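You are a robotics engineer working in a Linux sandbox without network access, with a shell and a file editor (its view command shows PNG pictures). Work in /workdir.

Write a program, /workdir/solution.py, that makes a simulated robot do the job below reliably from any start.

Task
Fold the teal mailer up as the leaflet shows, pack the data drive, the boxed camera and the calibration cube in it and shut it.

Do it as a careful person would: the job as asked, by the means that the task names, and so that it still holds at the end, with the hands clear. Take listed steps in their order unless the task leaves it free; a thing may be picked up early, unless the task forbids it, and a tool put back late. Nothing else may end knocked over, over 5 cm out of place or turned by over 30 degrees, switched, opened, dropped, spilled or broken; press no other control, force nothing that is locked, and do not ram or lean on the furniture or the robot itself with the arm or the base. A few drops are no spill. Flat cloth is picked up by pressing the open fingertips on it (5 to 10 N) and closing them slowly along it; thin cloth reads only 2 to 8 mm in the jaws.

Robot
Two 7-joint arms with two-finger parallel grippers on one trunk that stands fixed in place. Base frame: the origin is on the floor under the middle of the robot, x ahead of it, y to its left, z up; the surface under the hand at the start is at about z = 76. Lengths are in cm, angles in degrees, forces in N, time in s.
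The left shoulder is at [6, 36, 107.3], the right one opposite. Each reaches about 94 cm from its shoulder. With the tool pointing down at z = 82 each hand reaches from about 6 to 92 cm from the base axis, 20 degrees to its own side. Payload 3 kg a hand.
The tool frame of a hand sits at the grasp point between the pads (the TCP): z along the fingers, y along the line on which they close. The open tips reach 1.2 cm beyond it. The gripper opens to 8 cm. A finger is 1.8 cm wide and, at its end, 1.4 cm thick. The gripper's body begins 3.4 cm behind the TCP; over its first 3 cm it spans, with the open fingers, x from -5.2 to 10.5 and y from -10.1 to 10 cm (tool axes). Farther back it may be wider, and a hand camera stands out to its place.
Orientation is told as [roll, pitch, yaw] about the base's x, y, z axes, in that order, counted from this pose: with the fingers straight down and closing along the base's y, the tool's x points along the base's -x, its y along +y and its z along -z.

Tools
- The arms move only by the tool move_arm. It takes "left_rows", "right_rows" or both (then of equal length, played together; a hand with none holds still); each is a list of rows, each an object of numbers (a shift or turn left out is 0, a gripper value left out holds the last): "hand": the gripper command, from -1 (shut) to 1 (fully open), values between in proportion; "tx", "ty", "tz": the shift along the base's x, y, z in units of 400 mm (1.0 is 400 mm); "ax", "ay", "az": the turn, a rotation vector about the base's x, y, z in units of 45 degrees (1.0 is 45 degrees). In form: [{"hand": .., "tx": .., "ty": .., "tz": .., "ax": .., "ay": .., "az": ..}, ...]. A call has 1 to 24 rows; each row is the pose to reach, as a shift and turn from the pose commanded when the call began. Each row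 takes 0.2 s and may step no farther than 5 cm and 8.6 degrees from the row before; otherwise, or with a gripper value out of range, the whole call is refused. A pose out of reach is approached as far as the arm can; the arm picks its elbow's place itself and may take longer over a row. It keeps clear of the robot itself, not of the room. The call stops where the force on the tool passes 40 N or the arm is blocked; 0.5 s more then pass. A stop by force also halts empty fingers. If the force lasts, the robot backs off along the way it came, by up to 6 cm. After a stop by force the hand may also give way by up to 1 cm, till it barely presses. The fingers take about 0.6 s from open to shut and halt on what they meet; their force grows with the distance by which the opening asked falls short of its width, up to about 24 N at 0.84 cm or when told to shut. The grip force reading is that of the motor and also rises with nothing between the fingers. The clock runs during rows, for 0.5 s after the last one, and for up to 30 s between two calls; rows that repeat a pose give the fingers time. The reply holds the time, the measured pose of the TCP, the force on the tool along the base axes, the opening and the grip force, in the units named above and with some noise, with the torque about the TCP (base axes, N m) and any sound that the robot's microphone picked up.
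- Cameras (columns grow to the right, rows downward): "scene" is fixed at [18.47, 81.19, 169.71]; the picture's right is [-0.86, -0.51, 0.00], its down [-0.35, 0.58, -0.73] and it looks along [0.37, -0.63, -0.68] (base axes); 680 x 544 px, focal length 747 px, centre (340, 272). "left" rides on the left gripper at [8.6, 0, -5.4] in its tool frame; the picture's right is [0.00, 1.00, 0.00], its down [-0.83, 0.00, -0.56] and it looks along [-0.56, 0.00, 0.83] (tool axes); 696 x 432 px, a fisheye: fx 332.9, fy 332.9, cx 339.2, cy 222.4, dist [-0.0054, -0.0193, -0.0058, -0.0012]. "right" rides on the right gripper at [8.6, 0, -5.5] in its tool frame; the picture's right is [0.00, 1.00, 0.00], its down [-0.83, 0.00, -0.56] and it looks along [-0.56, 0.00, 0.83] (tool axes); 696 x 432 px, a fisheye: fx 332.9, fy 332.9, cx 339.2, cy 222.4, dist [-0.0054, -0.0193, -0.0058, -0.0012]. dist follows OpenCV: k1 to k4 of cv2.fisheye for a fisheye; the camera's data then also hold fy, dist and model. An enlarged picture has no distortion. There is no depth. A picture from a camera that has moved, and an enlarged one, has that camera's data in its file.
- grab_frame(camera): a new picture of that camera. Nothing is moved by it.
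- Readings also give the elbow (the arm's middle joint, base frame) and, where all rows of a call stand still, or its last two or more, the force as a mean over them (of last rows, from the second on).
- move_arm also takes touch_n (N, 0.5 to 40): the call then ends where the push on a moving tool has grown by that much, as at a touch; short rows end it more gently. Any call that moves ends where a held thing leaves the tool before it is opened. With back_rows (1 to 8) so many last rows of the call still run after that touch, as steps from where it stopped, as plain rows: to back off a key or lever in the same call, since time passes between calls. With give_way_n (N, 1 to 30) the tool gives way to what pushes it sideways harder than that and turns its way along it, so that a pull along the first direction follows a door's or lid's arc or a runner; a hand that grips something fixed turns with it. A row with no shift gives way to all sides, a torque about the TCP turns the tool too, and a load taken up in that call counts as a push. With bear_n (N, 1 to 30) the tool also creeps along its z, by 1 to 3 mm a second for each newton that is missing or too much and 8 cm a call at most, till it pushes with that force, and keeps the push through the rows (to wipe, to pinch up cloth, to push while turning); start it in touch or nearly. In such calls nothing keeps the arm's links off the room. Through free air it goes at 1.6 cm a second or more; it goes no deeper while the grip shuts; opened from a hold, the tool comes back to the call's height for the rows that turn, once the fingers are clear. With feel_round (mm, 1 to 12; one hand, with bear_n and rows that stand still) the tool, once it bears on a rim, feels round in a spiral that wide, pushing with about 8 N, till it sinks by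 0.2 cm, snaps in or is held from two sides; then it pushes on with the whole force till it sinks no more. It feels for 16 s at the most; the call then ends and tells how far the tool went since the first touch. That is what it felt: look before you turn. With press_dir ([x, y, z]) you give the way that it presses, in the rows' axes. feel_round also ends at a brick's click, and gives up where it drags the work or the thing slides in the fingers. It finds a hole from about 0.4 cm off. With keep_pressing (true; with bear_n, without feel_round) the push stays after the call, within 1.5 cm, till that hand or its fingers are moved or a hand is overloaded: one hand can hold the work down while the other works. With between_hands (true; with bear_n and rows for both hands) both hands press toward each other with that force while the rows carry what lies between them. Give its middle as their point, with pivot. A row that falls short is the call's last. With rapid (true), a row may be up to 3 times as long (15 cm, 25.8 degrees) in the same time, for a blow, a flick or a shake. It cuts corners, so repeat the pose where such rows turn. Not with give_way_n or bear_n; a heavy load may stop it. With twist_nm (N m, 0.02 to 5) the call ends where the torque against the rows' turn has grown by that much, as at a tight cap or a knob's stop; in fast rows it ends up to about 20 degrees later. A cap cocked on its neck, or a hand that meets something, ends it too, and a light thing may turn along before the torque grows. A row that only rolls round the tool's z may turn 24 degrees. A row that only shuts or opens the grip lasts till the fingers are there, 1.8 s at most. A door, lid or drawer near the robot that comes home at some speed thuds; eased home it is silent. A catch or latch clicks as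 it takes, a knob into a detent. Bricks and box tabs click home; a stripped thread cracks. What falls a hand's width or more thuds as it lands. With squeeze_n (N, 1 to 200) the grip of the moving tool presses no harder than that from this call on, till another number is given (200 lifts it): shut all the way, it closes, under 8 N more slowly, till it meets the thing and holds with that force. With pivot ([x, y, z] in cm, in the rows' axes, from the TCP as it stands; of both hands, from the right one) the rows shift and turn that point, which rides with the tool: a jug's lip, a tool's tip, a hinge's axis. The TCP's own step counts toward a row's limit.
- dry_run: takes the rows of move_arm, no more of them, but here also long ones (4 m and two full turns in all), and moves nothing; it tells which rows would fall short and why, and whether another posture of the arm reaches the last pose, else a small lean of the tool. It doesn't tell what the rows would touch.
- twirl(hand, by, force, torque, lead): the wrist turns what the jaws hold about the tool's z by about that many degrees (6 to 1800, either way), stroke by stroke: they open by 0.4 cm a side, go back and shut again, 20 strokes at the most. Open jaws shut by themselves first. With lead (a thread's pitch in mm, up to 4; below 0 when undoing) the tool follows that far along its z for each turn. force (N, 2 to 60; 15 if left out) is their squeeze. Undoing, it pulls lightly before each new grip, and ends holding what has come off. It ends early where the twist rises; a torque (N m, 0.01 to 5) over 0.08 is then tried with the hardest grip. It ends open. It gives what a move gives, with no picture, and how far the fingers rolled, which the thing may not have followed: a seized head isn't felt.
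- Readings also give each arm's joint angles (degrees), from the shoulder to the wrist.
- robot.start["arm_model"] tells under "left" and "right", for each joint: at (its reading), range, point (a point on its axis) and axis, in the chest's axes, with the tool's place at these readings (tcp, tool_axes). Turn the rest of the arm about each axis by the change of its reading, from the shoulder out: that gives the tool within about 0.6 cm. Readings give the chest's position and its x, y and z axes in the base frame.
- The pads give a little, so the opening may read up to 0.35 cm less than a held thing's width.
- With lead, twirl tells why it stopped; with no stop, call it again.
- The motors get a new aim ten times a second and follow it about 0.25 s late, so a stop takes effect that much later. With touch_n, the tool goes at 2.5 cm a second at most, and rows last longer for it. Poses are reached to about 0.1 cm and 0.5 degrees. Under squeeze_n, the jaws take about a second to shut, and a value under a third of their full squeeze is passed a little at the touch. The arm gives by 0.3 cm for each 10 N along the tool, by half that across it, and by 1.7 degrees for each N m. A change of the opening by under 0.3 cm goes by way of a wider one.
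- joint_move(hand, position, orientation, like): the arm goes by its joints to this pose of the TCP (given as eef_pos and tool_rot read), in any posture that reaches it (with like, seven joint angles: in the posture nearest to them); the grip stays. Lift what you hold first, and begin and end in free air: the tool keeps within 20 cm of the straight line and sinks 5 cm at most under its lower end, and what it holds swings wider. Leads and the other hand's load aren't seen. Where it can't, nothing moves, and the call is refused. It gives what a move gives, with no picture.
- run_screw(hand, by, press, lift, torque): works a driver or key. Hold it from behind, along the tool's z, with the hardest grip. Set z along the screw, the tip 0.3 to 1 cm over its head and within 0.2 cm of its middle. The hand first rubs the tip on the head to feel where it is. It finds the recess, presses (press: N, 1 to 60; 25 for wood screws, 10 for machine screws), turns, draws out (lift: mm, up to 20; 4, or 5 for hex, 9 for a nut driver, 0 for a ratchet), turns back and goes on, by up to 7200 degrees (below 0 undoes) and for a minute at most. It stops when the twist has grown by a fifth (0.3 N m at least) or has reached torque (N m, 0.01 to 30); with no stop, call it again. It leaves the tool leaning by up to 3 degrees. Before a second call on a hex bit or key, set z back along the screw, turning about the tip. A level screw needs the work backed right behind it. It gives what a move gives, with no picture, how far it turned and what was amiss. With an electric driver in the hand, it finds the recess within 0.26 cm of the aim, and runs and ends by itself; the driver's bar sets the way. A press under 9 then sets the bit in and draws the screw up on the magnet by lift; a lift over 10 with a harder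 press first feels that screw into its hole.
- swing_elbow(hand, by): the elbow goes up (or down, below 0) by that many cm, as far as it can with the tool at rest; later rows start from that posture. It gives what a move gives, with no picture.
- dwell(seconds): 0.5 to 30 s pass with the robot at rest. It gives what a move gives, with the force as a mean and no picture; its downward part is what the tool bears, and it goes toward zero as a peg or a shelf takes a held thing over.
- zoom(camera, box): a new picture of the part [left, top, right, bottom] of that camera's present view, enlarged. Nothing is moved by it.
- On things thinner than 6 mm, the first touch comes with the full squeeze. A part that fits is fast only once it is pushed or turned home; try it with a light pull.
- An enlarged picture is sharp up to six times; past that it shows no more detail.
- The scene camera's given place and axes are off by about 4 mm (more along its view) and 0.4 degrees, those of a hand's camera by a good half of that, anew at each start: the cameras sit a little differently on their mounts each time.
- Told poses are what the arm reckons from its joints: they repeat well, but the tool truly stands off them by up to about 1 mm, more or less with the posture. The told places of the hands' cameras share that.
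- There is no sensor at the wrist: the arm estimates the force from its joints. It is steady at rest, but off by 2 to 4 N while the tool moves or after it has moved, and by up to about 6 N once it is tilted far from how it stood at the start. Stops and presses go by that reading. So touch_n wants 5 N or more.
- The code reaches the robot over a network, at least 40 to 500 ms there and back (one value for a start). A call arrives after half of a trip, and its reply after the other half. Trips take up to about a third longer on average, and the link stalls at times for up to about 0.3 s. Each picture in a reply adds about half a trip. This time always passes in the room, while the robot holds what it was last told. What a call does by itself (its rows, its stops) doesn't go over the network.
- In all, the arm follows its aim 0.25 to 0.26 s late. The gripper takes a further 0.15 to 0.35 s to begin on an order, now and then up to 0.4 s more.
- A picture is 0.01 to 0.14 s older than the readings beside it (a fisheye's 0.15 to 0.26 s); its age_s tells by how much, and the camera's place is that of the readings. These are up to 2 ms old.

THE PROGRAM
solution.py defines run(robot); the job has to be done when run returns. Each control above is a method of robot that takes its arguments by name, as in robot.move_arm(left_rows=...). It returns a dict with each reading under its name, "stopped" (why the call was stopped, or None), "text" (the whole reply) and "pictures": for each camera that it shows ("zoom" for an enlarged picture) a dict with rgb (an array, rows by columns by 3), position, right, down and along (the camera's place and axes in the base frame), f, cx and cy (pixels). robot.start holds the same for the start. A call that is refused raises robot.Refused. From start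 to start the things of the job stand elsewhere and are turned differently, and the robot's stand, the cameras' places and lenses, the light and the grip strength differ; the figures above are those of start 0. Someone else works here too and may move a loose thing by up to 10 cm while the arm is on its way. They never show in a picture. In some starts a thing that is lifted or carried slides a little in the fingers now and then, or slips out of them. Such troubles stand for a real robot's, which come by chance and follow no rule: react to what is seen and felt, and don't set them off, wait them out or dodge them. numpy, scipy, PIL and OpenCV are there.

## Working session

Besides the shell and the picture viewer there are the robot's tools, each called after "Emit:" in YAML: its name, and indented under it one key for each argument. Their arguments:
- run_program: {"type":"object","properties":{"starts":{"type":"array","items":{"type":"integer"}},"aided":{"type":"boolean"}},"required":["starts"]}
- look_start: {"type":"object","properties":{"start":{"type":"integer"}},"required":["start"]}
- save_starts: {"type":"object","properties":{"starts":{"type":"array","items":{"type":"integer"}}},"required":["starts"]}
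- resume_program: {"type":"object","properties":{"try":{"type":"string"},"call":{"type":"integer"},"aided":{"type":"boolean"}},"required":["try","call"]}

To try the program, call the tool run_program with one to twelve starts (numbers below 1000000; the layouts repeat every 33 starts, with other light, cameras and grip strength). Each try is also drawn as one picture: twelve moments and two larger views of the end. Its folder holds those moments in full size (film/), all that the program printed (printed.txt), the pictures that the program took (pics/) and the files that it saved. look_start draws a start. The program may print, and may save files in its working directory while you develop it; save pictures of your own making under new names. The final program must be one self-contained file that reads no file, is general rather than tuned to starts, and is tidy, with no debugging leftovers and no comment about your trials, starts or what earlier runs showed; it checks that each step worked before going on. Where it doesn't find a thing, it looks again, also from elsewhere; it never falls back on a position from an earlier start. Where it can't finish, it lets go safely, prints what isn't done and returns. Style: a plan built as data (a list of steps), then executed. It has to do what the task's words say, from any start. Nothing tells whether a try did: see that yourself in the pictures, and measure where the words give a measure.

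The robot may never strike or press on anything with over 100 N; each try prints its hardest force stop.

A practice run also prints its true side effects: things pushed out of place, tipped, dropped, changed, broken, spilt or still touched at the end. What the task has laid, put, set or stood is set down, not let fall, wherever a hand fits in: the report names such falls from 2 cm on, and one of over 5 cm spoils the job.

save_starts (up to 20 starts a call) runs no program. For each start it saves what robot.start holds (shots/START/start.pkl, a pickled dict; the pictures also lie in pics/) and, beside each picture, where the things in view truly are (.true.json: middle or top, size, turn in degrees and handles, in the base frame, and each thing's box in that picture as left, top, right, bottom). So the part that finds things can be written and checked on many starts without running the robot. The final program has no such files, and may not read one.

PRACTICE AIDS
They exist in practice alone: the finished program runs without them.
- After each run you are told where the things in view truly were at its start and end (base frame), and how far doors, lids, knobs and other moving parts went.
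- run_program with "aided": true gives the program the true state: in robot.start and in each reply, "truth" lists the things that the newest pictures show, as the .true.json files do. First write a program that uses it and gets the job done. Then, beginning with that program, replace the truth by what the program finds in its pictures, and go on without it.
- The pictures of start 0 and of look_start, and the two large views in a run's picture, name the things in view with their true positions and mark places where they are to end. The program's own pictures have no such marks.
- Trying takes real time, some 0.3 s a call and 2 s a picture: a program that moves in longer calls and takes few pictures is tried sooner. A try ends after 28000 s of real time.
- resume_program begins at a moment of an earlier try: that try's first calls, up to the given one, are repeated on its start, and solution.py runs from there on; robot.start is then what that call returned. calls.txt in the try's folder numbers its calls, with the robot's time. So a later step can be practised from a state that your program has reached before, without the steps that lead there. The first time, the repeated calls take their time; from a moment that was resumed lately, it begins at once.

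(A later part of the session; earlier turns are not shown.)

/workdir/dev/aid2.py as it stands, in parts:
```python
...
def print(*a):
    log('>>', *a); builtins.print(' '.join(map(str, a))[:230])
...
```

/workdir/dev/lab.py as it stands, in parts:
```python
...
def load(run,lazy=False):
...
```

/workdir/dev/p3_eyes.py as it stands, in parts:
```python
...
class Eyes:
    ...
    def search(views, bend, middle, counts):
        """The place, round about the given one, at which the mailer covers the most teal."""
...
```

```bash
cd /workdir/runs; python - <<'E'
import glob,json,numpy as np,re
for r in ['078_start99','082_start235','082_start240','082_start242','087_start265','087_start282','087_start283','087_start285']:
    P=sorted(glob.glob(r+'/pics/*.json')); s=''; Q=[]
    for p in P:
        n=p.split('/')[-1][:-5].split('_')
        if n[1]=='scene' or int(n[0])==0: continue
        j=json.load(open(p)); z=j['position'][2]
        s+=n[1][0].upper() if z>108 else n[1][0]; Q.append((n,np.round(j['position'],0),np.round(j['right'],2)))
    m=re.search('LLLLRr(LR[rl])+',s)
    print(r,[Q[i] for i in range(m.start(),m.end()) if s[i].islower()])
E
cd /workdir/dev; sed -n 246,292p p4_job.py
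```

```text
078_start99 [(['176', 'right'], array([45., -7., 93.]), array([-0.95,  0.01, -0.31])), (['207', 'left'], array([46., 25., 93.]), array([ 0.95, -0.02,  0.31])), (['255', 'left'], array([46., 25., 93.]), array([ 0.95, -0.01,  0.31]))]
082_start235 [(['189', 'right'], array([47.,  8., 93.]), array([-0.95,  0.03, -0.31])), (['220', 'left'], array([48., 40., 93.]), array([ 0.95, -0.02,  0.31])), (['252', 'left'], array([49., 38., 93.]), array([ 1.  , -0.02,  0.04]))]
082_start240 [(['193', 'right'], array([54.,  4., 93.]), array([-0.95,  0.01, -0.31])), (['224', 'left'], array([54., 36., 93.]), array([ 0.95, -0.  ,  0.31])), (['255', 'left'], array([56., 34., 93.]), array([ 1., -0.,  0.]))]
082_start242 [(['187', 'right'], array([49.,  5., 93.]), array([-0.95,  0.02, -0.31])), (['211', 'right'], array([49.,  5., 93.]), array([-0.95,  0.02, -0.31])), (['240', 'left'], array([50., 37., 93.]), array([ 0.95, -0.01,  0.31])), (['272', 'left'], array([51., 35., 93.]), array([ 1.  , -0.02,  0.02]))]
087_start265 [(['178', 'right'], array([39.,  6., 93.]), array([-0.95,  0.03, -0.3 ])), (['210', 'left'], array([41., 37., 94.]), array([ 0.99, -0.03,  0.12])), (['241', 'left'], array([41., 35., 93.]), array([ 1.  , -0.02,  0.03]))]
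087_start282 [(['182', 'right'], array([49., -3., 93.]), array([-0.95,  0.06, -0.3 ])), (['212', 'left'], array([52., 28., 94.]), array([ 0.99, -0.06,  0.12])), (['244', 'left'], array([52., 26., 93.]), array([ 1.  , -0.06,  0.04]))]
087_start283 [(['174', 'right'], array([43., -8., 93.]), array([-0.95,  0.02, -0.31])), (['204', 'left'], array([45., 24., 94.]), array([ 0.99, -0.02,  0.12])), (['231', 'left'], array([45., 24., 94.]), array([ 0.99, -0.03,  0.12]))]
087_start285 [(['217', 'right'], array([48.,  8., 93.]), array([-0.95,  0.02, -0.31])), (['247', 'left'], array([50., 40., 94.]), array([ 0.99, -0.02,  0.13])), (['273', 'left'], array([50., 40., 93.]), array([ 0.99, -0.02,  0.12]))]
        self.drag(s, 48)

    def drag(self, side, set_angle):
        """Slides the mailer to the work place by its pinched front wall, and lets that spring back to its set."""
        grip, springy = self.at(side), set_angle < 70
        self.go(side, shift(0, 0, 0.3) @ grip)
        self.frame, self.bend["front"] = self.place, 89
        self.go_both({side: [shift(0, 0, 0.3) @ grip], -side: [self.aside(-side)]}, step=1.0, swing=2.5)
        self.go(side, grip)
        if springy:
            self.hold(-side)
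        self.arms.jaws(side, OPEN if springy else 4)
        self.bend["front"] = set_angle
        self.arms.rise(side, 8)
        self.go(side, self.aside(side))

    def astray(self):
        off = inv(self.place) @ self.frame
        return np.linalg.norm(off[:2, 3]) > 3.5 or abs(heading(off)) > 7

    def handy(self):
        """Whether the folded box stands at the best place for packing."""
        self.place = self.map.best_place(self.frame, BOX)
        return not self.astray()

    def fetch(self):
        """Takes the mailer by its front wall and brings it to the work place."""
        self.unhold()
        s = max(NAME, key=lambda side: min(self.arms.links[side].spare(frame @ put(along_u(side), (-5.7, 0, 3)))
                                           for frame in (self.frame, self.place)))
        upright = put(along_u(s, 10), (-HINGE_U - 0.1, s * 2.8, 3.3))

        def grip(angle):
            return turn((0, 1, 0), angle - 90, vec(-HINGE_U, 0, CARD / 2)) @ upright

        first = max(60, self.bend["front"])
        over = grip(first) @ shift(0, 0, -9)
        way = [self.aside(s), (over, 4.0 if first > 60 else 6.0)]
        self.go(-s, self.aside(-s))
        self.prepare(s, *way, upright, inv(self.frame) @ self.place @ upright)
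        self.go(s, *way)
        self.glance(s)
        self.go(s, grip(first))
        self.pinch(s)
        self.go(s, *[grip(angle) for angle in sweep(first, 90, 5)])
        self.drag(s, self.bend["front"])
```

```bash
cd /workdir/dev; cat b.sh; ./b.sh own; wc -l ../solution.py
```

```text
#!/bin/bash
# b.sh truth|own|final [extra files]
cd /workdir/dev; m=$1; shift
cat p0_geo.py p1_arm.py p2_see.py p3_eyes.py p4_job.py p5_plan.py > ../solution.py
if [ $m != final ]; then
  if [ $m = truth ]; then echo "TRUTH = True" >> ../solution.py; else echo "TRUTH = False" >> ../solution.py; fi
  cat aid2.py "$@" >> ../solution.py
fi
python -m py_compile ../solution.py
2002 ../solution.py
```

Emit:
run_program:
  starts: [279,283,285]
  aided: true

```text
start 279: the program ran to its end; ended at 839 s after 351 calls; force stops 0; side effects: none; picture: runs/088_start279/film.png
truly, at the start (base frame, cm): teal mailer middle [48.9, 12.0, 76.1], turned -89.0 degrees; data drive middle [53.2, -29.2, 77.3], turned 45.0 degrees; teal mailer inside top [49.3, 12.0, 76.3], turned -89.0 degrees; boxed camera middle [47.6, -24.2, 77.7], turned 52.0 degrees; calibration cube middle [58.4, -33.8, 77.8], turned 61.0 degrees; teal mailer back wall middle [57.5, 12.2, 76.1], turned to -0.0 degrees (shut 90.0, open 0.0); teal mailer left back ear middle [57.1, 23.7, 76.1], turned to 0.0 degrees (shut 90.0, open 0.0); teal mailer lid middle [65.9, 12.4, 76.1], turned to -0.0 degrees (shut 90.0, open 0.0); teal mailer left lid wing middle [65.7, 22.7, 76.1], turned to 0.0 degrees (shut 90.0, open 0.0); teal mailer left outer wall middle [48.7, 24.3, 76.1], turned to -0.0 degrees (shut 90.0, open 0.0); post tray middle [53.2, -29.2, 76.6], turned 49.0 degrees; teal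 mailer right back ear middle [57.6, 0.7, 76.1], turned to 0.0 degrees (shut 90.0, open 0.0); teal mailer left wall top middle [48.6, 27.5, 76.1], turned to 0.0 degrees (shut 90.0, open 0.0); teal mailer right lid wing middle [66.2, 2.1, 76.1], turned to 0.0 degrees (shut 90.0, open 0.0); teal mailer front wall middle [40.4, 11.8, 76.1], turned to 0.0 degrees (shut 90.0, open 0.0); teal mailer right outer wall middle [49.2, -0.2, 76.1], turned to -0.0 degrees (shut 90.0, open 0.0)
truly, at the end (base frame, cm): teal mailer left wall top middle [49.3, 15.9, 82.0], turned to 85.3 degrees (shut 90.0, open 0.0); teal mailer right wall top middle [49.3, -2.1, 82.0], turned to 85.2 degrees (shut 90.0, open 0.0); teal mailer lid middle [49.3, 6.9, 81.7], turned to 91.1 degrees (shut 90.0, open 0.0); teal mailer right lid wing middle [49.4, -1.2, 79.6], turned to 92.6 degrees (shut 90.0, open 0.0); teal mailer left lid wing middle [49.3, 15.0, 79.6], turned to 91.8 degrees (shut 90.0, open 0.0); teal mailer right inner wall middle [49.3, -1.7, 79.2], turned to 94.1 degrees (shut 90.0, open 0.0); teal mailer left inner wall middle [49.3, 15.5, 79.2], turned to 94.0 degrees (shut 90.0, open 0.0); teal mailer left outer wall middle [49.3, 16.3, 79.1], turned to 89.5 degrees (shut 90.0, open 0.0); teal mailer right outer wall middle [49.3, -2.4, 79.1], turned to 89.5 degrees (shut 90.0, open 0.0); teal mailer back wall middle [54.9, 6.9, 79.1], turned to 91.3 degrees (shut 90.0, open 0.0); teal mailer front wall middle [43.5, 6.9, 79.0], turned to 88.0 degrees (shut 90.0, open 0.0)
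truly, parts that move: teal mailer back wall turns from 90 (shut) to 0 (open) degrees: -0 at the start, -0 to 148.5 on the way, 91.3 at the end; teal mailer left back ear turns from 90 (shut) to 0 (open) degrees: 0 at the start, -14.2 to 159.5 on the way, 89.6 at the end; teal mailer lid turns from 90 (shut) to 0 (open) degrees: -0 at the start, -2.2 to 91.1 on the way, 91.1 at the end; teal mailer left lid wing turns from 90 (shut) to 0 (open) degrees: 0 at the start, 0 to 158.9 on the way, 91.8 at the end; teal mailer left outer wall turns from 90 (shut) to 0 (open) degrees: -0 at the start, -0 to 90.6 on the way, 89.5 at the end; teal mailer right back ear turns from 90 (shut) to 0 (open) degrees: 0 at the start, -29.3 to 152.5 on the way, 89.5 at the end; teal mailer left wall top turns from 90 (shut) to 0 (open) degrees: 0 at the start, -0.4 to 85.4 on the way, 85.3 at the end; teal mailer right lid wing turns from 90 (shut) to 0 (open) degrees: 0 at the start, 0 to 159.6 on the way, 92.6 at the end
The mailer is folded, packed and shut.

start 283: the program ran to its end; ended at 828 s after 429 calls; force stops 0; side effects: none; picture: runs/088_start283/film.png
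truly, at the start (base frame, cm): teal mailer middle [51.5, 9.3, 76.1], turned -121.0 degrees; data drive middle [53.1, -32.0, 77.3], turned 22.0 degrees; teal mailer inside top [51.9, 9.1, 76.3], turned -121.0 degrees; boxed camera middle [49.8, -25.3, 77.7], turned 29.0 degrees; calibration cube middle [56.2, -38.3, 77.8], turned 38.0 degrees; teal mailer left back ear middle [64.6, 14.9, 76.1], turned to 0.0 degrees (shut 90.0, open 0.0); teal mailer left lid wing middle [71.5, 9.6, 76.1], turned to 0.0 degrees (shut 90.0, open 0.0); teal mailer left outer wall middle [57.8, 19.9, 76.1], turned to -0.0 degrees (shut 90.0, open 0.0); teal mailer left wall top middle [59.4, 22.7, 76.1], turned to 0.0 degrees (shut 90.0, open 0.0); teal mailer left inner wall middle [61.0, 25.4, 76.1], turned to 0.0 degrees (shut 90.0, open 0.0); post tray middle [53.1, -32.0, 76.6], turned 26.0 degrees; teal mailer back wall middle [58.9, 5.0, 76.1], turned to -0.0 degrees (shut 90.0, open 0.0); teal mailer lid middle [66.1, 0.7, 76.1], turned to -0.0 degrees (shut 90.0, open 0.0); teal mailer left front ear middle [50.1, 23.5, 76.1], turned to -0.0 degrees (shut 90.0, open 0.0); teal mailer tuck flap middle [73.1, -3.4, 76.1], turned to -0.0 degrees (shut 90.0, open 0.0); teal mailer front wall middle [44.2, 13.7, 76.1], turned to 0.0 degrees (shut 90.0, open 0.0)
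truly, at the end (base frame, cm): teal mailer right wall top middle [51.2, -0.6, 82.0], turned to 86.2 degrees (shut 90.0, open 0.0); teal mailer left wall top middle [51.5, 17.5, 82.0], turned to 86.8 degrees (shut 90.0, open 0.0); teal mailer lid middle [51.3, 8.5, 81.7], turned to 90.9 degrees (shut 90.0, open 0.0); teal mailer right lid wing middle [51.2, 0.3, 79.6], turned to 90.4 degrees (shut 90.0, open 0.0); teal mailer left lid wing middle [51.5, 16.7, 79.6], turned to 89.1 degrees (shut 90.0, open 0.0); teal mailer right inner wall middle [51.2, -0.2, 79.1], turned to 93.0 degrees (shut 90.0, open 0.0); teal mailer right outer wall middle [51.2, -0.9, 79.1], turned to 89.5 degrees (shut 90.0, open 0.0); teal mailer left outer wall middle [51.5, 17.8, 79.1], turned to 89.5 degrees (shut 90.0, open 0.0); teal mailer left inner wall middle [51.4, 17.1, 79.1], turned to 92.5 degrees (shut 90.0, open 0.0); teal mailer back wall middle [56.9, 8.4, 79.1], turned to 91.2 degrees (shut 90.0, open 0.0); teal mailer tuck flap middle [45.9, 8.6, 79.0], turned to 88.6 degrees (shut 90.0, open 0.0); teal mailer front wall middle [45.6, 8.6, 79.0], turned to 88.7 degrees (shut 90.0, open 0.0)
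truly, parts that move: teal mailer left back ear turns from 90 (shut) to 0 (open) degrees: 0 at the start, -13.2 to 157.9 on the way, 89.5 at the end; teal mailer left lid wing turns from 90 (shut) to 0 (open) degrees: 0 at the start, 0 to 155.8 on the way, 89.1 at the end; teal mailer left outer wall turns from 90 (shut) to 0 (open) degrees: -0 at the start, -0 to 90.5 on the way, 89.5 at the end; teal mailer left wall top turns from 90 (shut) to 0 (open) degrees: 0 at the start, -0.4 to 88.2 on the way, 86.8 at the end; teal mailer left inner wall turns from 90 (shut) to 0 (open) degrees: 0 at the start, 0 to 109.9 on the way, 92.5 at the end; teal mailer back wall turns from 90 (shut) to 0 (open) degrees: -0 at the start, -0 to 148 on the way, 91.2 at the end; teal mailer lid turns from 90 (shut) to 0 (open) degrees: -0 at the start, -2.6 to 91 on the way, 90.9 at the end; teal mailer left front ear turns from 90 (shut) to 0 (open) degrees: -0 at the start, -18.6 to 161.6 on the way, 89.7 at the end
pack the data drive: stopped in row 7 (right hand): the held thing left the tool; the commanded pose is now the measured one
pack the data drive: the mailer has been moved
The mailer is folded, packed and shut.

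start 285: the program ran to its end; ended at 792 s after 399 calls; force stops 0; side effects: none; picture: runs/088_start285/film.png
truly, at the start (base frame, cm): teal mailer middle [64.0, 31.9, 76.1], turned -56.0 degrees; data drive middle [62.9, -11.2, 77.3], turned -166.0 degrees; teal mailer inside top [64.3, 32.2, 76.3], turned -56.0 degrees; boxed camera middle [65.2, -18.4, 77.7], turned -159.0 degrees; calibration cube middle [60.7, -4.6, 77.8], turned -150.0 degrees; teal mailer front wall middle [56.9, 27.2, 76.1], turned to 0.0 degrees (shut 90.0, open 0.0); post tray middle [62.9, -11.2, 76.6], turned -162.0 degrees; teal mailer left outer wall middle [57.1, 42.1, 76.1], turned to -0.0 degrees (shut 90.0, open 0.0); teal mailer left front ear middle [50.6, 36.7, 76.1], turned to -0.0 degrees (shut 90.0, open 0.0); teal mailer back wall middle [71.1, 36.8, 76.1], turned to -0.0 degrees (shut 90.0, open 0.0); teal mailer left wall top middle [55.3, 44.8, 76.1], turned to 0.0 degrees (shut 90.0, open 0.0); teal mailer left back ear middle [64.5, 46.2, 76.1], turned to 0.0 degrees (shut 90.0, open 0.0); teal mailer left inner wall middle [53.5, 47.4, 76.1], turned to 0.0 degrees (shut 90.0, open 0.0); teal mailer right front ear middle [63.5, 17.7, 76.1], turned to -0.0 degrees (shut 90.0, open 0.0); teal mailer right outer wall middle [70.9, 21.8, 76.1], turned to -0.0 degrees (shut 90.0, open 0.0); teal mailer right back ear middle [77.4, 27.2, 76.1], turned to 0.0 degrees (shut 90.0, open 0.0)
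truly, at the end (base frame, cm): teal mailer right wall top middle [56.6, 13.9, 82.0], turned to 89.2 degrees (shut 90.0, open 0.0); teal mailer left wall top middle [56.2, 32.0, 82.0], turned to 87.2 degrees (shut 90.0, open 0.0); teal mailer lid middle [56.4, 22.9, 81.7], turned to 91.1 degrees (shut 90.0, open 0.0); teal mailer right lid wing middle [56.6, 14.8, 79.6], turned to 91.1 degrees (shut 90.0, open 0.0); teal mailer left lid wing middle [56.2, 31.1, 79.6], turned to 90.0 degrees (shut 90.0, open 0.0); teal mailer right outer wall middle [56.6, 13.6, 79.1], turned to 89.5 degrees (shut 90.0, open 0.0); teal mailer right inner wall middle [56.6, 14.3, 79.1], turned to 90.1 degrees (shut 90.0, open 0.0); teal mailer left inner wall middle [56.2, 31.6, 79.1], turned to 92.0 degrees (shut 90.0, open 0.0); teal mailer left outer wall middle [56.2, 32.3, 79.1], turned to 89.5 degrees (shut 90.0, open 0.0); teal mailer back wall middle [62.0, 23.1, 79.1], turned to 91.3 degrees (shut 90.0, open 0.0); teal mailer tuck flap middle [51.0, 22.8, 78.9], turned to 88.4 degrees (shut 90.0, open 0.0); teal mailer front wall middle [50.6, 22.8, 79.0], turned to 87.1 degrees (shut 90.0, open 0.0); post tray middle [62.9, -11.2, 76.6], turned -162.0 degrees
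truly, parts that move: teal mailer front wall turns from 90 (shut) to 0 (open) degrees: 0 at the start, 0 to 145.3 on the way, 87.1 at the end; teal mailer left outer wall turns from 90 (shut) to 0 (open) degrees: -0 at the start, -0.2 to 90.6 on the way, 89.5 at the end; teal mailer left front ear turns from 90 (shut) to 0 (open) degrees: -0 at the start, -20 to 160.1 on the way, 89.5 at the end; teal mailer back wall turns from 90 (shut) to 0 (open) degrees: -0 at the start, -0.1 to 148 on the way, 91.3 at the end; teal mailer left wall top turns from 90 (shut) to 0 (open) degrees: 0 at the start, -0.4 to 87.9 on the way, 87.2 at the end; teal mailer left back ear turns from 90 (shut) to 0 (open) degrees: 0 at the start, -13.3 to 159.7 on the way, 89.5 at the end; teal mailer left inner wall turns from 90 (shut) to 0 (open) degrees: 0 at the start, 0 to 107.8 on the way, 92 at the end; teal mailer right front ear turns from 90 (shut) to 0 (open) degrees: -0 at the start, -20 to 161.7 on the way, 89.6 at the end
The mailer is folded, packed and shut.
```

```bash
cd /workdir/runs; for s in 279 283 285; do echo == $s; grep -n "side_wall" 088_start$s/log.txt | grep -A3 -B1 -E "side_wall [LR]\[[-0-9. ]*\] F\[[-0-9 ]*\] g0.2[0-9] q6:[0-9]+ \|" | sed -E 's/\| F.*(Lo\S+|Ro\S+).*\| /| /' | cut -c1-170 | head -24; done; grep -n ">>\|----" 088_start283/log.txt | cut -c1-150
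```

```text
== 279
136:#144 388s side_wall R[-5.8 -6.6 4.5] F[1 -0 -0] g4.00 q6:52 | F=82 B=89 Lfe=94 Lbe=94 Rfe=94 Rbe=89 | d0.05,-0.04,-0.2
137:#145 390s side_wall R[-5.8 -6.6 4.5] F[1 0 1] g0.29 q6:52 | F=89 B=87 Lfe=94 Lbe=94 Rfe=94 Rbe=89 | d-0.05,-0.07,0.3
138:#146 394s side_wall L[0.1 28.4 15.1] F[1 0 1] g5.18 q6:62 | F=89 B=85 Lfe=94 Lbe?94 Rfe=94 Rbe=89 | d-0.03,-0.09,0.1
139:#147 396s side_wall R[-5.8 -8.3 5.3] F[0 0 3] g0.29 q6:34 | d0.01,-0.71,-0.0 tilt20
140:#148 397s side_wall L[0.2 23.6 9.2] F[1 1 -0] g5.18 q6:49 | d0.01,-0.71,-0.0 tilt19
141:#149 402s side_wall L[0.2 20.2 9 ] F[1 3 1] g5.15 q6:50 R[-5.8 -6.5 4.6] F[1 -0 1] g0.29 q6:52 | d-0.01,-0.11,-0.0
142:#150 404s side_wall L[0.1 13.5 11.5] F[-0 3 1] g5.15 q6:62 cl8.5 | d-0.01,-0.11,-0.0
--
163:#172 451s side_wall L[-5.8 6.5 4.5] F[-0 0 0] g3.97 q6:58 | d0.04,0.03,0.2
164:#173 452s side_wall L[-5.8 6.5 4.5] F[-0 0 0] g0.29 q6:58 | d-0.06,0.03,0.2
165:#174 456s side_wall R[ 0 -28.3 15.1] F[-2 -0 -0] g5.18 q6:46 | d-0.08,-0.04,-0.1
166:#175 458s side_wall L[-5.9 8.2 5.2] F[1 -0 -1] g0.29 q6:43 | d-0.12,0.57,-0.3 tilt20
167:#176 460s side_wall R[ 0.1 -23.6  9.1] F[-2 -1 0] g5.18 q6:30 | d-0.12,0.57,-0.3 tilt20
168:#177 465s side_wall L[-5.9 6.6 4.5] F[1 2 1] g0.29 q6:57 R[ 0.1 -20.3  8.9] F[-0 -0 0] g5.15 q6:34 | d-0.10,0.06,0.4
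169:#178 467s side_wall R[ 0 -13.5 11.4] F[0 -0 1] g5.18 q6:51 cl8.4 | d-0.07,0.02,0.1
== 283
135:#143 332s side_wall R[-5.8 -6.5 4.5] F[-1 -1 -2] g4.00 q6:54 | F=81 B=88 Lfe=94 Lbe=92 Rfe=94 Rbe=90 | d0.09,-0.10,0.2
136:#144 333s side_wall R[-5.8 -6.6 4.5] F[-1 -1 -2] g0.28 q6:54 | F=88 B=86 Lfe=94 Lbe=92 Rfe=94 Rbe=90 | d0.07,-0.10,-0.1
137:#145 336s side_wall L[-0 28.3 15.1] F[-1 -1 0] g5.20 q6:55 | F=88 B=84 Lfe=94 Lbe?92 Rfe=94 Rbe=90 | d0.07,-0.10,-0.1
138:#146 338s side_wall R[-5.7 -8.3 5.2] F[1 1 0] g0.28 q6:36 | d0.04,-0.74,0.7 tilt20
139:#147 340s side_wall L[0.2 23.6 9 ] F[-1 1 -0] g5.20 q6:40 | d0.04,-0.74,-0.3 tilt19
140:#148 344s side_wall L[0.1 20.2 8.9] F[0 1 -1] g5.18 q6:39 R[-5.8 -6.6 4.5] F[0 -4 -1] g0.28 q6:55 | d0.02,-0.17,0.0
141:#149 346s side_wall L[0.1 13.4 11.4] F[-1 1 -0] g5.18 q6:48 cl8.4 | d0.08,-0.14,-0.2
--
162:#171 382s side_wall L[-5.7 6.5 4.6] F[-1 0 1] g4.00 q6:48 | d0.05,-0.04,0.1
163:#172 383s side_wall L[-5.7 6.5 4.6] F[1 -0 1] g0.28 q6:48 | d0.05,-0.04,0.1
164:#173 386s side_wall R[-0 -28.5 15.1] F[1 -3 -2] g5.18 q6:48 | d0.04,-0.10,-0.2
165:#174 387s side_wall L[-5.7 8.2 5.3] F[-2 -1 1] g0.28 q6:35 | d0.08,0.51,-0.2 tilt20
166:#175 389s side_wall R[ 0.2 -23.7  9.1] F[-0 -3 -2] g5.18 q6:33 | d0.08,0.51,-0.2 tilt20
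167:#176 393s side_wall L[-5.7 6.6 4.6] F[-1 -1 3] g0.28 q6:47 R[ 0.1 -20.3  9 ] F[-1 -3 -2] g5.16 q6:39 | d0.11,0.02,0.1
168:#177 395s side_wall R[ 0 -13.5 11.5] F[-0 -3 0] g5.17 q6:56 cl8.4 | d0.14,-0.00,0.5
== 285
166:#183 410s side_wall R[-5.8 -6.7 4.5] F[-0 1 -1] g4.00 q6:52 | F=82 B=88 Lfe=93 Lbe=93 Rfe=94 Rbe=90 | d0.02,-0.07,-0.1
167:#184 411s side_wall R[-5.8 -6.7 4.5] F[-0 1 0] g0.26 q6:52 | F=89 B=86 Lfe=93 Lbe=93 Rfe=94 Rbe=90 | d-0.09,-0.14,0.1
168:#185 414s side_wall L[0.1 28.3 15.1] F[0 0 -1] g5.20 q6:62 | F=89 B=84 Lfe=93 Lbe?93 Rfe=94 Rbe=90 | d-0.09,-0.14,0.1
169:#186 416s side_wall R[-5.9 -8.4 5.3] F[0 0 0] g0.26 q6:30 | d-0.04,-0.78,-0.2 tilt20
170:#187 418s side_wall L[0.2 23.6 9.1] F[-1 1 -3] g5.20 q6:50 | d-0.04,-0.78,-0.2 tilt20
171:#188 422s side_wall L[0.2 20.1 8.9] F[-0 1 -2] g5.17 q6:46 R[-5.8 -6.7 4.5] F[-1 -1 -0] g0.26 q6:52 | d0.01,-0.13,-0.5
172:#189 424s side_wall L[0.1 13.4 11.4] F[-2 1 -2] g5.20 q6:48 cl8.6 | d0.01,-0.13,-0.5
--
194:#212 461s side_wall L[-5.7 6.5 4.5] F[-0 0 -1] g4.00 q6:50 | d-0.07,-0.06,0.1
195:#213 462s side_wall L[-5.8 6.5 4.5] F[-0 0 -1] g0.26 q6:50 | d0.04,0.00,0.3
196:#214 466s side_wall R[ 0 -28.4 15.2] F[-1 1 -0] g5.17 q6:37 | d0.03,-0.03,0.1
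197:#215 468s side_wall L[-5.7 8.2 5.3] F[0 0 -2] g0.29 q6:45 | d-0.01,0.55,-0.1 tilt20
198:#216 469s side_wall R[ 0.1 -23.6  9.2] F[-1 -0 -1] g5.17 q6:23 | d-0.01,0.55,-0.1 tilt20
199:#217 473s side_wall L[-5.7 6.6 4.5] F[-1 2 2] g0.29 q6:50 R[ 0.2 -20.2  9 ] F[-0 -1 -0] g5.15 q6:31 | d0.07,0.03,0.6
200:#218 475s side_wall R[ 0 -13.5 11.5] F[-0 -1 0] g5.15 q6:55 cl8.2 | d0.07,0.03,0.6
9:---- True at [51.54  9.34] -30.5 err -0.10,0.04,-0.1 true  || est  []
54:---- True at [51.14  9.01] -0.2 err -0.02,0.18,0.2 true F=51 B=29 || est F=50 B=30 []
62:---- True at [51.79  9.14] -1.6 err 0.02,0.16,-0.1 true F=86 B=29 Lfe?-6 Rfe=-6 || est F=85 B=29 Lfe=-6 Rfe=-6 []
72:---- True at [51.36  9.19] -0.5 err -0.09,0.21,-0.1 true F=84 B=88 Lfe?-6 Rfe=-6 Rbe=-13 || est F=84 B=86 Lid=4 Lfe=-6 Lbe=-12 Rfe=-6 Rbe=-12 []
89:---- True at [51.34  9.16] -0.5 err -0.11,0.11,-0.2 true F=82 B=76 Lfe=-6 Lbe=-13 Rfe?-6 Rbe?154 || est F=81 B=76 Lfe=-6 Lbe=-12 Rfe=-6 Rbe=88 []
97:---- True at [51.44  9.16] -0.3 err -0.07,0.08,-0.1 true F=81 B=76 Lfe=-6 Lbe=-13 Rfe?161 Rbe?90 || est F=80 B=75 Lfe=-6 Lbe=-12 Rfe=92 Rbe=88 []
114:---- True at [51.46  9.14] -0.3 err -0.02,0.13,-0.0 true F=81 B=75 Lfe?-6 Lbe?158 Rfe=94 Rbe=90 || est F=81 B=74 Lfe=-6 Lbe=91 Rfe=92 Rbe=88 []
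123:---- True at [51.56  9.19] -0.5 err 0.02,0.10,-0.1 true F=81 B=75 Lfe?161 Lbe?92 Rfe=94 Rbe=90 || est F=81 B=75 Lfe=93 Lbe=91 Rfe=92 Rbe=88 []
127:---- True at [51.56  9.19] -0.5 err -0.06,0.12,-0.2 true F=81 B=88 Lfe?161 Lbe?92 Rfe=94 Rbe=90 || est F=81 B=88 Lfe=93 Lbe=91 Rfe=92 Rbe=88 []
158:---- True at [51.5  9.1] -1.0 err -0.09,0.09,0.2 true F?89 B?86 Lfe=90 Lbe=90 Lo=90 Lt=87 Li=92 Rfe=94 Rbe=90 Ro?6 || est F=89 B=85 Lfe=90 Lbe=90 
185:---- True at [51.5  9.2] -1.0 err -0.10,0.06,-0.0 true F?88 B?86 Lfe?90 Lbe=90 Lo=90 Lt=87 Li=92 Rfe?90 Rbe=90 Ro?90 Rt=86 Ri=93 || est F=88 B=85 
187:---- True at [51.5  9.2] -1.0 err -0.10,0.06,-0.0 true F?88 B?86 Lfe?90 Lbe=90 Lo=90 Lt=87 Li=92 Rfe?90 Rbe=90 Ro?90 Rt=86 Ri=93 || est F=88 B=85 
208:>> pack the data drive: stopped in row 7 (right hand): the held thing left the tool; the commanded pose is now the measured one
248:>> pack the data drive: the mailer has been moved
301:---- True at [51.3  9.1] -1.0 err -0.07,0.15,0.1 true F?89 B?86 Lfe?90 Lbe=90 Lo?90 Lt=87 Li=92 Rfe?90 Rbe=90 Ro=90 Rt=86 Ri=93 || est F=89 B=85 L
334:---- True at [51.3  9.1] -1.0 err -0.03,0.13,0.1 true F?89 B?86 Lfe?90 Lbe=90 Lo?90 Lt=87 Li=92 Rfe?90 Rbe=90 Ro=90 Rt=86 Ri=93 || est F=89 B=85 L
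352:>> slid 0.93 [-0.44  0.   -0.15] [-0.   3.1 -0. ]
364:---- True at [51.3  9.1] -1.0 err -0.04,0.14,0.1 true F?89 B?86 Lfe?90 Lbe=90 Lo?90 Lt=87 Li=92 Rfe?90 Rbe=90 Ro=90 Rt=86 Ri=93 || est F=89 B=85 L
382:---- True at [51.2  9.1] -1.0 err -0.09,0.12,0.2 true F?89 B?86 Lfe?90 Lbe=90 Lw=89 Lo?90 Lt=87 Li=92 Rfe?90 Rbe=90 Ro=90 Rt=86 Ri=93 || est F=89 
399:---- True at [51.3  9.1] -1.0 err -0.15,0.14,0.1 true F?89 B?86 Lfe?90 Lbe=90 Lw=89 Lo=90 Lt=87 Li=92 Rfe?90 Rbe=90 Rw=91 Ro?90 Rt=86 Ri=93 || est
417:---- True at [51.36  9.06] -0.7 err -0.12,0.19,-0.4 true F=89 B=86 T=39 Lfe=90 Lbe=90 Lw=89 Lo=90 Lt=87 Li=92 Rfe?90 Rbe?90 Rw?90 Ro?90 Rt?86 Ri=9
432:---- True at [51.35  8.45] -0.9 err -0.17,0.13,-0.1 true F?89 B?91 Lid=91 T?89 Lfe?90 Lbe=90 Lw=89 Lo=90 Lt=87 Li=92 Rfe?90 Rbe=90 Rw=90 Ro=90 Rt=
433:>> The mailer is folded, packed and shut.
```

```bash
cd /workdir/runs; python - <<'E'
import glob,re
# statistics of the roll in all logged runs: the shift in v of the box's reported frame right after the roll
for r in sorted(glob.glob('0[5-8]*/log.txt')):
    L=[l for l in open(r) if 'side_wall' in l]; out=[]
    for a,b in zip(L,L[1:]):
        m=re.search(r'side_wall ([LR])\[\s*(-?[\d.]+)\s+(-?[\d.]+)\s+(-?[\d.]+)\s*\] F\[([^\]]*)\] g(0\.[23]\d*) q6:\d+( cl\S+)? \|.*\| d(\S+)( tilt\S+)?',b)
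        if m and abs(abs(float(m[3]))-8.3)<0.5: out.append(m[1]+':'+m[8].split(',')[1]+(m[9] or ''))
    if out: print(r.split('/')[0][:3]+'_'+r.split('start')[1].split('/')[0],' '.join(out),end=' || ')
E
```

```text
060_2 R:-0.72 tilt20 L:0.70 tilt20 L:0.60 tilt20 || 061_1 R:-0.49 tilt20 L:0.70 tilt20 || 061_15 R:-0.76 tilt19 L:0.60 tilt20 || 062_1 R:-0.58 tilt20 L:0.73 tilt20 || 062_12 R:-0.65 tilt20 L:0.51 tilt20 || 062_17 R:-0.63 tilt20 L:0.52 tilt20 || 062_6 R:-0.66 tilt20 L:0.61 tilt20 || 064_10 R:-0.55 tilt20 L:0.62 tilt20 || 064_2 R:-0.63 tilt20 L:0.68 tilt20 || 064_3 R:-0.67 tilt20 R:-0.71 tilt20 || 064_4 R:-0.60 tilt19 L:0.75 tilt20 || 064_5 R:-0.63 tilt20 L:0.59 tilt20 || 064_7 R:-0.63 tilt20 L:0.59 tilt20 || 064_8 R:-0.72 tilt20 L:0.57 tilt20 || 064_9 R:-0.56 tilt20 L:0.58 tilt20 || 065_0 R:-0.66 tilt20 L:0.66 tilt20 || 065_11 R:-0.69 tilt20 L:0.51 tilt20 || 065_13 R:-0.56 tilt20 L:0.66 tilt20 || 065_14 R:-1.01 tilt20 L:0.41 tilt20 || 065_16 R:-0.72 tilt20 L:0.47 tilt20 || 065_17 R:-0.80 tilt20 L:0.56 tilt20 || 065_18 R:-0.77 tilt20 L:0.53 tilt20 || 065_19 R:-0.61 tilt20 L:0.75 tilt20 || 065_3 R:-0.71 tilt20 L:0.60 tilt20 || 066_34 R:-0.66 tilt20 L:0.67 tilt20 || 066_36 R:-0.66 tilt20 L:0.58 tilt20 || 066_39 R:-0.62 tilt20 L:0.64 tilt20 || 066_42 R:-0.72 tilt20 L:0.56 tilt20 || 066_45 R:-0.59 tilt20 || 066_48 R:-0.69 tilt20 L:0.53 tilt20 || 066_49 R:-0.69 tilt20 L:0.71 tilt20 || 066_52 R:-0.52 tilt20 L:0.60 tilt20 || 067_34 R:-0.72 tilt20 L:0.69 tilt20 || 067_39 R:-0.59 tilt19 L:0.61 tilt20 || 067_42 R:-0.67 tilt20 L:0.53 tilt20 || 067_45 R:-0.65 tilt19 L:0.47 tilt20 || 067_48 R:-0.66 tilt20 L:0.75 tilt20 || 067_49 R:-0.64 tilt20 L:0.50 tilt20 || 067_69 R:-0.66 tilt20 L:0.60 tilt20 || 067_78 R:-0.77 tilt20 L:0.49 tilt20 || 073_12 R:-0.55 tilt20 L:0.62 tilt20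 || 073_21 R:-0.66 tilt20 L:0.70 tilt20 || 073_22 R:-0.56 tilt20 L:0.72 tilt20 || 073_27 R:-0.70 tilt20 L:0.42 tilt20 || 073_54 R:-0.60 tilt20 L:0.70 tilt20 || 073_55 R:-0.63 tilt20 L:0.69 tilt20 || 074_22 R:-0.61 tilt20 L:0.64 tilt20 || 074_26 R:-0.71 tilt20 L:0.63 tilt20 || 074_27 R:-0.65 tilt20 L:0.57 tilt20 || 074_59 R:-0.76 tilt19 L:0.51 tilt20 || 074_88 R:-0.68 tilt20 L:0.50 tilt20 || 077_111 R:-0.84 tilt20 L:0.49 tilt20 || 077_116 R:-0.62 tilt19 L:0.66 tilt20 || 077_148 R:-0.69 tilt20 L:0.67 tilt20 || 077_151 R:-0.64 tilt20 L:0.59 tilt20 || 077_60 R:-0.68 tilt19 L:0.62 tilt20 || 077_88 R:-0.57 tilt19 L:0.58 tilt20 || 077_99 R:-0.82 tilt19 L:0.67 tilt20 || 078_148 R:-0.60 tilt20 L:0.65 tilt20 || 078_151 R:-0.61 tilt20 L:0.68 tilt20 || 078_88 R:-0.61 tilt20 L:0.69 tilt20 || 078_99 R:-0.75 tilt20 L:0.51 tilt20 || 083_232 R:-0.74 tilt20 L:0.69 tilt20 || 083_242 R:-0.84 tilt20 L:0.61 tilt20 || 086_232 L:1.77 L:0.64 tilt20 || 088_279 R:-0.71 tilt20 L:0.57 tilt20 || 088_283 R:-0.74 tilt20 L:0.51 tilt20 || 088_285 R:-0.78 tilt20 L:0.55 tilt20 || 
```

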